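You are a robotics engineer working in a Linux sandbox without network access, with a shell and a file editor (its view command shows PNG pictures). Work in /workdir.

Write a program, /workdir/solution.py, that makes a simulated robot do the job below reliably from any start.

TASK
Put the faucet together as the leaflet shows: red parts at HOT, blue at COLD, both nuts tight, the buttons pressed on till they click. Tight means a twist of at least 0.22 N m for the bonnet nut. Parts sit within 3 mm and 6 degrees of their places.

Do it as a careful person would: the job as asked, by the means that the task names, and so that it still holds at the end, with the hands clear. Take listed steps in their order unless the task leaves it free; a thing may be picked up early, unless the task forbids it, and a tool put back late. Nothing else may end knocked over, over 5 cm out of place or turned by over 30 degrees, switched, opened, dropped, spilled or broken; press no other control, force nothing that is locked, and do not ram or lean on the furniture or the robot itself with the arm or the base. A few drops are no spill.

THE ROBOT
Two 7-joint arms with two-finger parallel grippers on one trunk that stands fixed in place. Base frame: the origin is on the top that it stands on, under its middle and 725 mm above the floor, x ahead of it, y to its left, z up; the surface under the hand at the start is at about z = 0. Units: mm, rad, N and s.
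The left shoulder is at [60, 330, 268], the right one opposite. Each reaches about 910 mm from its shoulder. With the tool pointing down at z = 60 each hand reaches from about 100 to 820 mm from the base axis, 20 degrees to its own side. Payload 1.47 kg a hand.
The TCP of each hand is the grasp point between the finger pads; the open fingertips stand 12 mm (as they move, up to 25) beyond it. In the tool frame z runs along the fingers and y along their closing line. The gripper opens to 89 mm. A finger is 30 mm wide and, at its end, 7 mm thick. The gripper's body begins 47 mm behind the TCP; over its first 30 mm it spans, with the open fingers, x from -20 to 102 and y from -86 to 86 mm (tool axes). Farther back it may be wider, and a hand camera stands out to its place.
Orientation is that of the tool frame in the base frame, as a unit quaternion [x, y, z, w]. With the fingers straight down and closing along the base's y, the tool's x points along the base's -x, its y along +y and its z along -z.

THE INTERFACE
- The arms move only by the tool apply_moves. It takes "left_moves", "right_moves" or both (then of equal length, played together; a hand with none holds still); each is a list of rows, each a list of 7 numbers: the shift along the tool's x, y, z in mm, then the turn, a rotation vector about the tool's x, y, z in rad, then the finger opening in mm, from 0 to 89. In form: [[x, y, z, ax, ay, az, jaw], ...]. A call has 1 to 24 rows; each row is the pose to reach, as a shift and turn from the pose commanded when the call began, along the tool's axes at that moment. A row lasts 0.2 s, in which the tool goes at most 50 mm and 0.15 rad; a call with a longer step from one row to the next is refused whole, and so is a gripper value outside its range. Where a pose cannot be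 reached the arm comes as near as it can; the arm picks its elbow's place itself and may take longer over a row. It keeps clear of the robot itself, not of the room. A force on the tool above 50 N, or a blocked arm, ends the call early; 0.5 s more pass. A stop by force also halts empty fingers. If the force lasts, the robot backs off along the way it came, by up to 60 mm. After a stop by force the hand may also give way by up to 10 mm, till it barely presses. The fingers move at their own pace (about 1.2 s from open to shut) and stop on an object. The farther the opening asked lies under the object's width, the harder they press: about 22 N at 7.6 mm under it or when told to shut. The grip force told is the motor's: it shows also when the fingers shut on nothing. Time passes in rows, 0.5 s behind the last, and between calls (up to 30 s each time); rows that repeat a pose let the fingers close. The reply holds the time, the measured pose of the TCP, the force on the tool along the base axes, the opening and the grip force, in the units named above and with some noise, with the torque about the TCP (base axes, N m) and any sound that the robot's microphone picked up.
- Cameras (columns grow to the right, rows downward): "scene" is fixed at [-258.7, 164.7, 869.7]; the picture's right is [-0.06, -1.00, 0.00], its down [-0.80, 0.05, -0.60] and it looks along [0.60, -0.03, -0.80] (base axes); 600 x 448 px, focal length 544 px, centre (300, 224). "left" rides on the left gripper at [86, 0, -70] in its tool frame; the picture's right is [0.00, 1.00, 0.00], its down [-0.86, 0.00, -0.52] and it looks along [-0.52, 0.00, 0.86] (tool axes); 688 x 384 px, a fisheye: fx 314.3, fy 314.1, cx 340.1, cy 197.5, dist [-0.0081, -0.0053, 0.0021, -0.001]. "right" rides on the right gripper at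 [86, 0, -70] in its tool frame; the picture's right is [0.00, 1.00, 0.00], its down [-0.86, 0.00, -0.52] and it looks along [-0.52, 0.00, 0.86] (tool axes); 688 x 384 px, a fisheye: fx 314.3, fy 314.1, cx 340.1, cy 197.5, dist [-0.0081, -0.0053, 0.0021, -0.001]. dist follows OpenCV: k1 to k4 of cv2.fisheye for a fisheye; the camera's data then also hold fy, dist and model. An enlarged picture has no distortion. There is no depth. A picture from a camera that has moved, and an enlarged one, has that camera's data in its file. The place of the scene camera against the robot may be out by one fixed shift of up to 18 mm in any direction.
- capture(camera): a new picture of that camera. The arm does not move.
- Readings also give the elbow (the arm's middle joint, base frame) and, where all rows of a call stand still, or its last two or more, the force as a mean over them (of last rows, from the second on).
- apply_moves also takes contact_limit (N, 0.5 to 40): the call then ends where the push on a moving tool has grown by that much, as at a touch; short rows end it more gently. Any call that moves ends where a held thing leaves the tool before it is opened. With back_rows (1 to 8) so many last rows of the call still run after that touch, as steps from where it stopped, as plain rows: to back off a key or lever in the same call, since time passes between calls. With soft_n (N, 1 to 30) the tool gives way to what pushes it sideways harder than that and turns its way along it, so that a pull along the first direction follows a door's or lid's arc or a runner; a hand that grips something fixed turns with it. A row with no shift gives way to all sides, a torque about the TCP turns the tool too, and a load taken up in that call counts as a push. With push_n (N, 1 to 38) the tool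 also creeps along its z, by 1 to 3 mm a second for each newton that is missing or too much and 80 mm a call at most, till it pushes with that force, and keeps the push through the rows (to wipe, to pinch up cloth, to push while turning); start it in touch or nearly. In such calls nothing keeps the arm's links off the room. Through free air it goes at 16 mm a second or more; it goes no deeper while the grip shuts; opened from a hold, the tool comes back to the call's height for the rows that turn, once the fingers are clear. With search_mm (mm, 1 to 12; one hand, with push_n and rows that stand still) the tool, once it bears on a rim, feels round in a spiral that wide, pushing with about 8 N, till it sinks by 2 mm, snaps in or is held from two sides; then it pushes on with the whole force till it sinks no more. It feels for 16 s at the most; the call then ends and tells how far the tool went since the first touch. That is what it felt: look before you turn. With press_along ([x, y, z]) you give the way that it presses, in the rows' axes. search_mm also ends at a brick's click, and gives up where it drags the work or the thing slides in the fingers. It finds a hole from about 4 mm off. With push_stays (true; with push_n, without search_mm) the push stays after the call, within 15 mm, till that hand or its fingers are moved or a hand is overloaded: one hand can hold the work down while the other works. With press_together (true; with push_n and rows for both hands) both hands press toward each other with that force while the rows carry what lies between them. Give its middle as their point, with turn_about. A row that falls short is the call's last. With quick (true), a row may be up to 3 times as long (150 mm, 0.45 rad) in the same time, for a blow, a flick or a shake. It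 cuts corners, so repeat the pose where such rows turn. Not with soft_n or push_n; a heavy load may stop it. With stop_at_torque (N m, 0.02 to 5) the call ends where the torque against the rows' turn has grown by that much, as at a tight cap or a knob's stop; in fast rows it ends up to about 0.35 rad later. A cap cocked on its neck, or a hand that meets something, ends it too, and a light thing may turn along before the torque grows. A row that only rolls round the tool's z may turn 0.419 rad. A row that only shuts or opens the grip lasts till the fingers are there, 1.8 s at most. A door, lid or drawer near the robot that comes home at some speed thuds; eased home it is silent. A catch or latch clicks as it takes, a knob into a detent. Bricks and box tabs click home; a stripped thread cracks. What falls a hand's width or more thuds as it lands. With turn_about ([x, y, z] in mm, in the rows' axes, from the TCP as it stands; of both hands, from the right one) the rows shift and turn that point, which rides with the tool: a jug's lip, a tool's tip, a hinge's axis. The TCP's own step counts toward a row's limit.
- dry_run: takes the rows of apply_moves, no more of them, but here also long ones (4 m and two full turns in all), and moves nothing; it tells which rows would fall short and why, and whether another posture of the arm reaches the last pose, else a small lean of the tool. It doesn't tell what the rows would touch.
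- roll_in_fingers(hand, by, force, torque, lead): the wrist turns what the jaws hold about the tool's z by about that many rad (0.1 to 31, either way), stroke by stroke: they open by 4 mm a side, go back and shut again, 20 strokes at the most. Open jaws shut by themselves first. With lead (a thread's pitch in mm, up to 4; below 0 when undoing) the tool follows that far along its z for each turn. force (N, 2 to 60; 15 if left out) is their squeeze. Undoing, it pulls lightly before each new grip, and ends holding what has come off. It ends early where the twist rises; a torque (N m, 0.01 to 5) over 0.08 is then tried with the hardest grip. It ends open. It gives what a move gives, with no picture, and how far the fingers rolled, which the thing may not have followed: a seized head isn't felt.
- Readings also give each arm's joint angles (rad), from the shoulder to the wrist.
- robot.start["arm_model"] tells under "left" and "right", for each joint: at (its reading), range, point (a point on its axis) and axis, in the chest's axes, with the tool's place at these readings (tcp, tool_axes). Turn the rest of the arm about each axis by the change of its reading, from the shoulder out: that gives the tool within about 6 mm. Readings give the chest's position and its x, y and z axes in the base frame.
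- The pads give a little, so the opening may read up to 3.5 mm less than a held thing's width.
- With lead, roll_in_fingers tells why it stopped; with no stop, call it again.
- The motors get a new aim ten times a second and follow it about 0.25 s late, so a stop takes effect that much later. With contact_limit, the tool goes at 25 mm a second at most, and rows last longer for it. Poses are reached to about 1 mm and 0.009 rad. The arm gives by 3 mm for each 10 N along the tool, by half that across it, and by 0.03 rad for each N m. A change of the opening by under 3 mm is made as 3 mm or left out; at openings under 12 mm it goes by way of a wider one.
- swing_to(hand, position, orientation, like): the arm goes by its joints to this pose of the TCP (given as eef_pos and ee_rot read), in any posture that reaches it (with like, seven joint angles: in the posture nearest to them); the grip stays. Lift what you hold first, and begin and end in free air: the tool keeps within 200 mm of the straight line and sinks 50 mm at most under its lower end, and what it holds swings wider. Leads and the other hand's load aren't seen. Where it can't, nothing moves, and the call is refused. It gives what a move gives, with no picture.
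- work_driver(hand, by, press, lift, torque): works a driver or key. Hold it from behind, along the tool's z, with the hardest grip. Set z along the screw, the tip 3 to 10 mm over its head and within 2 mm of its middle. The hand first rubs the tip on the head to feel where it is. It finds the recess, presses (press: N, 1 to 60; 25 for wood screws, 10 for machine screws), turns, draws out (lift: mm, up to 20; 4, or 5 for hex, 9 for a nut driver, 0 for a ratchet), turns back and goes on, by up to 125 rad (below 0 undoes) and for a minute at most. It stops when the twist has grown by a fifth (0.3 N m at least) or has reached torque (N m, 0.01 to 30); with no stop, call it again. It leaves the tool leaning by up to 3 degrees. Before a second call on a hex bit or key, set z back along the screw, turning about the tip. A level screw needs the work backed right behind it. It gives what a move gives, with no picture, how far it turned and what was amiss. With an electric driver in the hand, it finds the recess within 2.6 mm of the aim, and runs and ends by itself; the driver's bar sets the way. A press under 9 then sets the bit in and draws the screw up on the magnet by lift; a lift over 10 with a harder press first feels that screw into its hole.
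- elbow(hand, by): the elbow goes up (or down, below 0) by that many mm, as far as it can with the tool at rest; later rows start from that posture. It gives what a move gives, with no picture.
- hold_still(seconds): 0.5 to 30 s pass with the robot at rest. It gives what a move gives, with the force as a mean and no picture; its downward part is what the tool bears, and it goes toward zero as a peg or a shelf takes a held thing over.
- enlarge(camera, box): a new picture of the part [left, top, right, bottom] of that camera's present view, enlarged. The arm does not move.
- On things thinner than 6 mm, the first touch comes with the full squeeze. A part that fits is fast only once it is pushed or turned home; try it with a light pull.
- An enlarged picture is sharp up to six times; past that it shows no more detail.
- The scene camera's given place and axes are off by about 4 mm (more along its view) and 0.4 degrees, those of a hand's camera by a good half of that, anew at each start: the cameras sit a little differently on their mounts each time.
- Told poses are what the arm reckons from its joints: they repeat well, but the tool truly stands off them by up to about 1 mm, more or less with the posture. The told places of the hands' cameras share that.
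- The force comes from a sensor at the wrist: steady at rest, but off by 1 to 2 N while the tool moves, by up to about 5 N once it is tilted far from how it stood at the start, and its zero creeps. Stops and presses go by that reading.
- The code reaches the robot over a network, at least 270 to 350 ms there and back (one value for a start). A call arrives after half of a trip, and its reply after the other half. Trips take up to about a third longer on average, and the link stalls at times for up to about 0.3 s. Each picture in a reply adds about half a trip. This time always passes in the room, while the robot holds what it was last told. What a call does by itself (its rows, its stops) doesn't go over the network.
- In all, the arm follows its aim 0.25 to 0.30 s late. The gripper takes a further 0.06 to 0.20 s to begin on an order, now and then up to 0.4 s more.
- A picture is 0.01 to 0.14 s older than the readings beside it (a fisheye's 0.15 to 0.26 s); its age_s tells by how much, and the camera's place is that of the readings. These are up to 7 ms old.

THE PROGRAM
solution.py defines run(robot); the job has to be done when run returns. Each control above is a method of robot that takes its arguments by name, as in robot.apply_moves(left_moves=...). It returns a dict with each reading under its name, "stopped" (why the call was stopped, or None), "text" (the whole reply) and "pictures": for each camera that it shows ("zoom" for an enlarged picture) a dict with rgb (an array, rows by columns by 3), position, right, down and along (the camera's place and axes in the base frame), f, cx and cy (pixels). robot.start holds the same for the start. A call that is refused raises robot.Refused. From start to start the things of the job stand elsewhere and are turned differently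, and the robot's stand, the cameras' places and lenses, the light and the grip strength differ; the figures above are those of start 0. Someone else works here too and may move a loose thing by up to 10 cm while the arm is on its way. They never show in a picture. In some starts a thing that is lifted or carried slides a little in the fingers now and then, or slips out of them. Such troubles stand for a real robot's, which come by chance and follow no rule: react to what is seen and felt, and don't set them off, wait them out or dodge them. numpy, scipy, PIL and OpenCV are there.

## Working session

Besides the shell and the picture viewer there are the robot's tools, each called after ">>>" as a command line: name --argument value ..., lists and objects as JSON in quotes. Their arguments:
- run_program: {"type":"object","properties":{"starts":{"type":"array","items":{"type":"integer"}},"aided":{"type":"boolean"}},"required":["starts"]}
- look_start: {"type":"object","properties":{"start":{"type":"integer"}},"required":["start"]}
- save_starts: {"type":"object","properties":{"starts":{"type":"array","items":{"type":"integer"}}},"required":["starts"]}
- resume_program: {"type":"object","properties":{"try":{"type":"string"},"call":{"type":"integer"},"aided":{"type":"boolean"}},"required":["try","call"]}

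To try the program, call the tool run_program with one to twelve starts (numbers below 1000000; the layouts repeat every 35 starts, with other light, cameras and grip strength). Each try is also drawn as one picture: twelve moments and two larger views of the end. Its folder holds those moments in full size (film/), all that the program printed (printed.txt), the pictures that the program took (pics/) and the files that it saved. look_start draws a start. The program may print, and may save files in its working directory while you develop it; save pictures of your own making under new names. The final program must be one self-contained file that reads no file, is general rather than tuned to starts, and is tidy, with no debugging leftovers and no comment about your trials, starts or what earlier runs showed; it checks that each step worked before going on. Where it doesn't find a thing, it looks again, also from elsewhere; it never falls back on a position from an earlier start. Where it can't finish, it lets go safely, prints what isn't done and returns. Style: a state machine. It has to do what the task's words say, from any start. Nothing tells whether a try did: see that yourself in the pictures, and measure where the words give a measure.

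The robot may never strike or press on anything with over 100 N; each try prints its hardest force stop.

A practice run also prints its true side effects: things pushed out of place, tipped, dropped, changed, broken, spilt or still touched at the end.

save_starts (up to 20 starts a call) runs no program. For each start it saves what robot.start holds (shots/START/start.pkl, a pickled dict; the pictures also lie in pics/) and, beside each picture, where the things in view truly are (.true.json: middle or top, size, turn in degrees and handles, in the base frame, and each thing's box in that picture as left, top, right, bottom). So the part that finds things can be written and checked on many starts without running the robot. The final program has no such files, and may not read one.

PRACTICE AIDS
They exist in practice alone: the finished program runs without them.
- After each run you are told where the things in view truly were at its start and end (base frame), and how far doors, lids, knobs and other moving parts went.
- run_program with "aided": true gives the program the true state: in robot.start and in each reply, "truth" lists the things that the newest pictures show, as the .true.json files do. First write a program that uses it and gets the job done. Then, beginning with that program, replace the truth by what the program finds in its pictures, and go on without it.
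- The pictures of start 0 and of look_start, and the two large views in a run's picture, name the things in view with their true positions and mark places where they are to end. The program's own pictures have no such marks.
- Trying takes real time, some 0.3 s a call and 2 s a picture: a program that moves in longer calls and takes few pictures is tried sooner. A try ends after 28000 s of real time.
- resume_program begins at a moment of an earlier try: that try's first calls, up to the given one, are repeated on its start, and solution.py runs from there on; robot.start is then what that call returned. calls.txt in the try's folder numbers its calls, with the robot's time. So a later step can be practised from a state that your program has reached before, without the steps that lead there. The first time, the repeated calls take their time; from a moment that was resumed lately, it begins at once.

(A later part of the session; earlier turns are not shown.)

```bash
cd /workdir/runs; d=024_start140; ls $d | head; for d in 024_start*; do echo "$d: $(grep -a -i -o 'twist[^\"]\{0,70\}' $d/log.txt 2>/dev/null | sort | uniq -c | tr '\n' ';' | cut -c1-260) snaps: $(grep -a -c -i 'snap' $d/log.txt)"; done; grep -a -i -m3 "twist" 024_start140/log.txt | cut -c1-500; grep -a -i -m3 "snap" 024_start140/log.txt | cut -c1-500
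```

```text
calls.txt
film
film.png
log.txt
pics
printed.txt
solution.py
zooms.pkl
024_start140:       1 twist at the wrist rose to the torque asked for ['fingers rolled: 18.867', ;      1 twist at the wrist rose to the torque asked for ['fingers rolled: 2.339', ';      1 twist at the wrist rose to the torque asked for | ['fingers rolled: 18.867';      1  snaps: 4
024_start143:       1 twist at the wrist rose to the torque asked for ['fingers rolled: 1.868', ';      1 twist at the wrist rose to the torque asked for ['fingers rolled: 2.112', ';      1 twist at the wrist rose to the torque asked for | ['fingers rolled: 1.868'];      1  snaps: 4
024_start144:       1 twist at the wrist rose to the torque asked for ['fingers rolled: 1.71', 's;      1 twist at the wrist rose to the torque asked for ['fingers rolled: 1.99', 's;      1 twist at the wrist rose to the torque asked for | ['fingers rolled: 1.71'];      1 t snaps: 4
024_start145:       1 twist at the wrist rose to the torque asked for ['fingers rolled: 1.902', ';      1 twist at the wrist rose to the torque asked for ['fingers rolled: 2.321', ';      1 twist at the wrist rose to the torque asked for | ['fingers rolled: 1.902'];      1  snaps: 4
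024_start147:       1 twist at the wrist rose to the torque asked for ['fingers rolled: 0.017', ';      1 twist at the wrist rose to the torque asked for ['fingers rolled: 4.311', ';      1 twist at the wrist rose to the torque asked for | ['fingers rolled: 0.017'];      1  snaps: 4
024_start148:       1 twist at the wrist rose to the torque asked for ['fingers rolled: 0.017', ';      1 twist at the wrist rose to the torque asked for ['fingers rolled: 0.628', ';      1 twist at the wrist rose to the torque asked for | ['fingers rolled: 0.017'];      1  snaps: 4
024_start150:       1 twist at the wrist rose to the torque asked for ['fingers rolled: 1.484', ';      1 twist at the wrist rose to the torque asked for ['fingers rolled: 1.885', ';      1 twist at the wrist rose to the torque asked for | ['fingers rolled: 1.484'];      1  snaps: 4
024_start151:       1 twist at the wrist rose to the torque asked for ['fingers rolled: 0.698', ';      1 twist at the wrist rose to the torque asked for ['fingers rolled: 18.85', ';      1 twist at the wrist rose to the torque asked for | ['fingers rolled: 0.698'];      1  snaps: 4
024_start152:       1 twist at the wrist rose to the torque asked for ['fingers rolled: 1.484', ';      1 twist at the wrist rose to the torque asked for ['fingers rolled: 1.833', ';      1 twist at the wrist rose to the torque asked for | ['fingers rolled: 1.484'];      1  snaps: 4
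024_start154:       1 twist at the wrist rose to the torque asked for ['fingers rolled: 1.885', ';      1 twist at the wrist rose to the torque asked for ['fingers rolled: 2.286', ';      1 twist at the wrist rose to the torque asked for | ['fingers rolled: 1.885'];      1  snaps: 4
024_start155:       1 twist at the wrist rose to the torque asked for ['fingers rolled: 0.017', ';      1 twist at the wrist rose to the torque asked for ['fingers rolled: 18.64', ';      1 twist at the wrist rose to the torque asked for | ['fingers rolled: 0.017'];      1  snaps: 4
024_start157:       1 twist at the wrist rose to the torque asked for ['fingers rolled: 0.017', ';      1 twist at the wrist rose to the torque asked for ['fingers rolled: 0.646', ';      1 twist at the wrist rose to the torque asked for | ['fingers rolled: 0.017'];      1  snaps: 4
 388.5    -> [410.8  86.2  97.4] yaw 255.5 w 58.10 f [0.3, 0.0, -0.4] Tz 0.01 q3 0.30 the twist at the wrist rose to the torque asked for ['fingers rolled: 18.867', 'strokes: 8']
 388.5 turned the twist at the wrist rose to the torque asked for | ['fingers rolled: 18.867']
 555.9    -> [338.2  13.4  99.9] yaw 251.4 w 58.10 f [0.2, 0.1, -0.2] Tz 0.01 q3 0.36 the twist at the wrist rose to the torque asked for ['fingers rolled: 2.339', 'strokes: 3']
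 767.8    -> [410.6  85.4 146.7] yaw 29.9 w 18.90 f [-4.0, 3.0, 8.5] Tz 0.01 q3 0.02  ['heard: snap']
 767.8 heard heard: snap
 812.4    -> [338.5  13.7 147.2] yaw 99.5 w 18.50 f [-2.5, 3.0, 8.2] Tz 0.02 q3 -0.02  ['heard: snap']
```

```bash
cd /workdir; grep -n -A4 "^BUTTON = \|^NUT = " solution.py | cut -c1-170; grep -n -A22 "^class Kind" solution.py | cut -c1-150; cd runs; for d in 023_start* 024_start*; do echo -n "$(grep -a -c 'heard heard:.*snap' $d/log.txt) "; done; echo
```

```text
1157:NUT = Kind("nut", 2, grip=7, floor=2, tipping=0.7,
1158-           entry=STEM_TOP, rest=76.8, home=72.6, spins=around(4), straddle=27)
1159-HANDLE = Kind("handle", 2, grip=15, floor=2, tipping=0.35, holds=[(knob, 13.8) for knob in circle(29, 15, around(4))],
1160-              entry=STEM_TOP, rest=96, home=96, spins=around(4), straddle=15)
1161:BUTTON = Kind("button", 1, grip=6, floor=2, tipping=0.55,
1162-              entry=STEM_TOP, rest=120.8, home=120, spins=around(24))
1163-ROD = Kind("rod", 1, grip=76, floor=45, tipping=0, holds=[(z * UP, 4.2) for z in (45, 25, 5)],
1164-           entry=TUBE_TOP, rest=56, home=56, spins=around(12))
1165-KINDS = (CARTRIDGE, NUT, HANDLE, BUTTON, ROD)
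1137:class Kind:
1138-    """How a kind of part is gripped, and the heights of its foot on the way to its place.
1139-
1140-    There are count of them in each colour.
1141-    grip and floor are heights on the part: the pads' middle, and the lowest place for the fingertips.
1142-    Let go at a tilt of up to tipping, it falls upright. It enters its place at entry, comes to rest at
1143-    rest and ends at home, turned by one of spins against the faucet. There the fingertips can feel its
1144-    top when they are open by straddle. Holds are further points, each with its width, by which it can
1145-    be got out of a tight spot."""
1146-
1147-    def __init__(self, name, count, *, grip, floor, tipping, entry, rest, home, spins, straddle=0, holds=()):
1148-        self.name, self.shape, self.count = name, SHAPES[name], count
1149-        self.grip, self.floor, self.tipping, self.holds = grip, floor, tipping, holds
1150-        self.entry, self.rest, self.home, self.spins, self.straddle = entry, rest, home, spins, straddle
1151-        self.gripped = self.shape.points if name == "handle" else self.shape.pieces[-1][1]
1152-
1153-
1154-STEM_TOP = 125.0
1155-CARTRIDGE = Kind("cartridge", 1, grip=60, floor=42, tipping=0.06, holds=[(5 * UP, 20)],
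1156-                 entry=SEAT_TOP, rest=56.2, home=56.2, spins=(QUARTER, -QUARTER))
1157-NUT = Kind("nut", 2, grip=7, floor=2, tipping=0.7,
1158-           entry=STEM_TOP, rest=76.8, home=72.6, spins=around(4), straddle=27)
1159-HANDLE = Kind("handle", 2, grip=15, floor=2, tipping=0.35, holds=[(knob, 13.8) for knob in circle(29, 15, around(4))],
2 2 2 2 2 2 2 2 2 2 1 2 2 2 2 2 2 2 2 2 2 2 2 2 
```

```bash
cd /workdir/runs; for d in 023_start*; do c=$(grep -a -c 'heard heard:.*snap' $d/log.txt); [ $c = 1 ] && D=$d; done; echo $D; cat $D/printed.txt | head -20 | cut -c1-200; grep -a -n -i "heard\|snap\|state click\|click" $D/log.txt | sed 's/\["\(right\|left\) joints.*//' | cut -c1-220 | head -20; echo; tail -n 150 $D/log.txt | sed 's/\["\(right\|left\) joints.*//' | cut -c1-190 | grep -a -n -i "button\|click\|check\|push\|truth" | head -50
```

```text
023_start86
Setback: the nut left the fingers.
Setback: the fingers didn't close on the handle.
The faucet is put together.
658: 700.7 STATE click red button at HOT
660: 702.5    -> [ 338.8 -154.8  147. ] yaw -13.7 w 18.80 f [-3.5, 0.6, 7.0] Tz -0.01 q3 0.03  ['heard: snap']
661: 702.5 heard heard: snap
713: 745.9    -> [ 411.5 -226.4  146.9] yaw 225.3 w 18.80 f [2.8, 1.0, -2.0] Tz 0.00 q3 0.05 stopped in row 16 (right hand): the force on the tool changed by as much as was asked; the commanded pose now lies on the row's
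715: 745.9 STATE click blue button at COLD
720: 749.4 heard 

6: 713.9 check red button felt -0.30
9: 715.5 STATE choose blue button at COLD
10: 715.5 grasp ('right', 'blue button', array([ 589.88, -342.63,   27.08]), array([11.,  0.]), 0, 80.5, 4.0, 1)
11: 715.5 STATE pick blue button at COLD
21: 722.7 locate blue button [[ 591.8 -343.1    6.2] tilt 0 yaw 0.0 sup 1.00 fill 0.90 alone 1.00]
33: 733.5 STATE insert blue button at COLD
40: 739.3 TRUTH expected [ 411.4  -227.02  155.85] yaw -135.0 [('cross handle', [411.0, -227.0, 108.0], -45.0, 0), ('blue cartridge', [411.0, -227.0, 91.0], -45.0, 0), ('bonnet nut', [411.0, -2
47: 745.9 STATE click blue button at COLD
48: 745.9 move right [ 411.5 -226.4  146.9] 0 {'push_n': 9}
50: 747.6 move right [ 411.5 -226.4  146.9] 0 {'push_n': 13}
53: 749.4 STATE check blue button at COLD
58: 753.0 TRUTH expected [ 410.81 -226.91  126.95] yaw -134.9 [('cross handle', [411.0, -227.0, 108.0], -45.0, 0), ('blue cartridge', [411.0, -227.0, 91.0], -45.0, 0), ('bonnet nut', [411.0, -2
65: 761.1 check blue button felt -0.20
66: 761.1 move right [ 411.6 -227.1  156.4] 0 {'push_n': 12}
68: 763.0 move right [ 411.9 -227.   156.2] 0 {'push_n': 20}
115: 791.2 TRUTH expected [ 387.64 -177.52  190.1 ] yaw 165.0 [('pop-up rod', [387.0, -178.0, 190.0], 151.0, 0)]
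132: 806.0 STATE check rod at the middle
137: 809.2 TRUTH expected [ 386.85 -179.     96.  ] yaw 165.1 [('pop-up rod', [386.0, -178.0, 96.0], 151.0, 2)]
144: 816.8 check rod felt 0.40
```

```bash
cd /workdir/runs; sed -n 700,745p 023_start86/log.txt | sed 's/\["\(right\|left\) joints.*//' | cut -c1-520; echo; grep -a "TRUTH" 023_start86/log.txt | tail -3 | cut -c1-600; sed -n 962,1000p ../solution.py; sed -n 2040,2068p ../solution.py
```

```text
 733.5    -> [ 591.9 -343.3   93.6] yaw 11.1 w 18.80 f [0.4, 0.2, 0.0] Tz 0.00 q3 -0.01  
 733.5 STATE insert blue button at COLD
 733.5 swing right [ 410.97 -226.59  176.8 ] [225.22   0.01]
 737.9    -> [ 411.3 -226.8  176.5] yaw 225.2 w 18.80 f [0.4, 0.4, 0.1] Tz -0.01 q3 0.04  
 739.3    -> [ 411.4 -226.7  176.6] yaw 225.3 w 18.80 f [0.2, 0.4, -0.1] Tz -0.01 q3 0.04  
 739.3 zoom 63 right [ 411.16 -227.16  155.85]
 739.3 steady 1.00 [-0.27 -0.06 -0.  ]
 739.3 letter blue 0.89 225.00
 739.3 TRUTH expected [ 411.4  -227.02  155.85] yaw -135.0 [('cross handle', [411.0, -227.0, 108.0], -45.0, 0), ('blue cartridge', [411.0, -227.0, 91.0], -45.0, 0), ('bonnet nut', [411.0, -227.0, 79.0], -159.0, 0), ('blue index button', [411.0, -227.0, 156.0], -45.0, 0)]
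 739.3 carried [-0.27 -0.06 -0.  ] [-0.   -0.    0.04]
 739.3 move right [ 410.83 -226.63  171.9 ] 0 {}
 741.8    -> [ 410.4 -226.9  171.9] yaw 225.3 w 18.80 f [0.1, 0.5, 0.1] Tz 0.00 q3 0.05  
 741.8 move right [ 410.83 -226.63  142.7 ] 0 {'contact_limit': 4}
 745.9    -> [ 411.5 -226.4  146.9] yaw 225.3 w 18.80 f [2.8, 1.0, -2.0] Tz 0.00 q3 0.05 stopped in row 16 (right hand): the force on the tool changed by as much as was asked; the commanded pose now lies on the row's line, as far along as the tool g ['heard: snap']
 745.9 excess -0.80
 745.9 STATE click blue button at COLD
 745.9 move right [ 411.5 -226.4  146.9] 0 {'push_n': 9}
 747.6    -> [ 411.5 -226.4  146.9] yaw 225.3 w 18.80 f [-1.4, -0.6, 8.1] Tz -0.01 q3 0.05  
 747.6 move right [ 411.5 -226.4  146.9] 0 {'push_n': 13}
 749.4    -> [ 411.5 -226.4  146.9] yaw 225.3 w 18.80 f [-3.8, -1.2, 12.6] Tz 0.00 q3 0.05  
 749.4 heard 
 749.4 STATE check blue button at COLD
 749.4 move right [ 411.5 -226.4  146.9] 29.80 {}
 751.4    -> [ 411.5 -226.3  146.9] yaw 225.3 w 30.00 f [0.1, 0.2, 0.2] Tz -0.01 q3 0.06  
 751.4 move right [ 411.5 -226.4  217. ] 29.80 {}
 753.0    -> [ 410.3 -226.5  210.7] yaw 225.3 w 30.00 f [0.0, 0.3, -0.1] Tz 0.01 q3 0.06  
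 753.0 TRUTH expected [ 410.81 -226.91  126.95] yaw -134.9 [('cross handle', [411.0, -227.0, 108.0], -45.0, 0), ('blue cartridge', [411.0, -227.0, 91.0], -45.0, 0), ('bonnet nut', [411.0, -227.0, 79.0], -159.0, 0), ('blue index button', [411.0, -227.0, 126.0], -45.0, 0)]
 753.0 move right [ 410.3 -226.5  210.7] 0 {}
 755.5    -> [ 411.1 -226.3  210.6] yaw 225.3 w 0.00 f [0.1, 0.2, 0.0] Tz 0.00 q3 0.06  
 755.5 move right [ 410.81 -226.91  216.6 ] 0 {}
 756.7    -> [ 412.2 -227.6  217. ] yaw 225.3 w 0.00 f [0.2, 0.3, -0.2] Tz 0.00 q3 0.05  
 756.7 move right [ 410.81 -226.91  152.6 ] 0 {'contact_limit': 3}
 761.1    -> [ 411.6 -227.1  156.4] yaw 225.3 w 0.00 f [-0.1, 0.2, 0.8] Tz 0.01 q3 0.07 stopped in row 17 (right hand): the force on the tool changed by as much as was asked; the commanded pose now lies on the row's line, as far along as the tool g 
 761.1 check blue button felt -0.20
 761.1 move right [ 411.6 -227.1  156.4] 0 {'push_n': 12}
 763.0    -> [ 411.9 -227.   156.2] yaw 225.3 w 0.00 f [-5.9, -1.3, 11.4] Tz -0.01 q3 0.07  
 763.0 move right [ 411.9 -227.   156.2] 0 {'push_n': 20}
 764.7    -> [ 411.9 -227.   156.1] yaw 225.3 w 0.00 f [-10.2, -2.5, 20.1] Tz -0.01 q3 0.07  
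 764.7 move right [ 411.9  -227.    212.37] 0 {}
 766.2    -> [ 411.3 -227.5  203.9] yaw 225.3 w 0.00 f [0.4, 0.2, 0.0] Tz 0.00 q3 0.07  
 766.2 STATE choose rod at the middle
 766.2 grasp ('right', 'rod', array([156.84, -98.42,  91.  ]), array([60.,  0.]), 0, 25.2, 15.0, 2)
 766.2 STATE pick rod at the middle
 766.2 move right [ 411.3 -227.5  203.9] 24.76 {}
 768.0    -> [ 411.4 -227.4  203.7] yaw 225.3 w 24.80 f [0.3, 0.3, -0.1] Tz 0.00 q3 0.07  
 768.0 swing right [ 274.49 -149.92  300.  ] [-39.14   0.  ]

 753.0 TRUTH expected [ 410.81 -226.91  126.95] yaw -134.9 [('cross handle', [411.0, -227.0, 108.0], -45.0, 0), ('blue cartridge', [411.0, -227.0, 91.0], -45.0, 0), ('bonnet nut', [411.0, -227.0, 79.0], -159.0, 0), ('blue index button', [411.0, -227.0, 126.0], -45.0, 0)]
 791.2 TRUTH expected [ 387.64 -177.52  190.1 ] yaw 165.0 [('pop-up rod', [387.0, -178.0, 190.0], 151.0, 0)]
 809.2 TRUTH expected [ 386.85 -179.     96.  ] yaw 165.1 [('pop-up rod', [386.0, -178.0, 96.0], 151.0, 2)]
class Arm:
    def __init__(self, robot, name, sign):
        self.robot, self.name, self.sign = robot, name, sign
        self.chain = Chain(robot.start["arm_model"][name], np.array(robot.start["chest position"], float), sign)
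        self.held = self.in_hand = self.held_width = self.faucet = None
        self.parked, self.at_rest = False, True
        self.heard = ""
        self.read(robot.start)
        self.aim, self.jaw = self.tool, self.width
        self.lens = robot.start["pictures"][name]
        self.mount = self.tool.inverse().carrying(Pose(self.lens["position"], camera_axes(self.lens)))
        self.mount_error = np.zeros(6)

    def read(self, reply):
        self.tool = Pose(reply[f"{self.name}_eef_pos"], Rotation.from_quat(reply[f"{self.name}_ee_rot"]).as_matrix())
        self.joints = np.array(reply[f"{self.name}_joint angles"], float)
        self.width = float(np.clip(reply[f"{self.name}_width"], 0, 89))
        self.heard += " ".join(line for line in reply.get("text", "").splitlines() if line.startswith("heard"))

    def arrive(self, reply, goal):
        """Takes in the reply to a move; tells whether the tool got there."""
        self.read(reply)
        self.parked = self.at_rest = False
        ended = reply["stopped"] or goal is None
        miss = np.inf if ended else max(self.tool.distance_to(goal), 80 * self.tool.angle_to(goal))
        self.aim = goal if miss < 1.6 else self.tool
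        if self.held and "left the tool" in (reply["stopped"] or ""):
            self.read(self.robot.hold_still(seconds=1.0))
        if self.held and self.jaw == 0 and self.width < 0.6 * self.held_width:
            raise Dropped(f"the {self.held} left the fingers")
        return miss < 4

    def settle(self):
        if not self.at_rest:
            self.read(self.robot.hold_still(seconds=0.5))
            self.at_rest = True

    def swing(self, goal, joints):
        reply = self.robot.swing_to(hand=self.name, position=goal.origin.tolist(), like=joints.tolist(),
        self.step.regrips += 1
        self.step.setbacks = min(self.step.setbacks, self.PATIENCE - 5)
        return self.choose

    # ---- states that fit a part

    def insert(self):
        """Lowers the held part into or onto its place."""
        arm, kind = self.arm, self.step.kind
        self.attempts += 1
        self.line_up(arm)
        self.inspect(arm)
        tool = self.line_up(arm)
        entry = kind.entry - kind.rest
        heights = {entry + z for z in (16, 12, 8, 5, 2.5, 0, -2, -4)} | {*np.arange(9, entry, 3.5), *range(-5, 10, 2)}
        arm.go(tool.moved((entry + 20) * UP))
        arm.follow([tool.moved(z * UP) for z in sorted(heights, reverse=True)], contact_limit=4)
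        arm.heard = ""
        if self.excess() > 1.5:
            arm.push(8, search_mm=4)
            if self.excess() < entry - 2:
                arm.go(Pose(arm.aim.origin, tool.axes), contact_limit=6)
        if self.excess() > {NUT: 3.0, BUTTON: 2.0}.get(kind, 10.0):
            raise Setback(f"the {self.step} doesn't go down")
        if kind is ROD and not self.captive(arm):
            raise Setback("the rod has missed its tube")
        self.part.pose, self.part.level = tool.carrying(arm.in_hand), kind.rest
        self.resume = self.check
        return {NUT: self.tighten, BUTTON: self.click}.get(kind, self.check)
```

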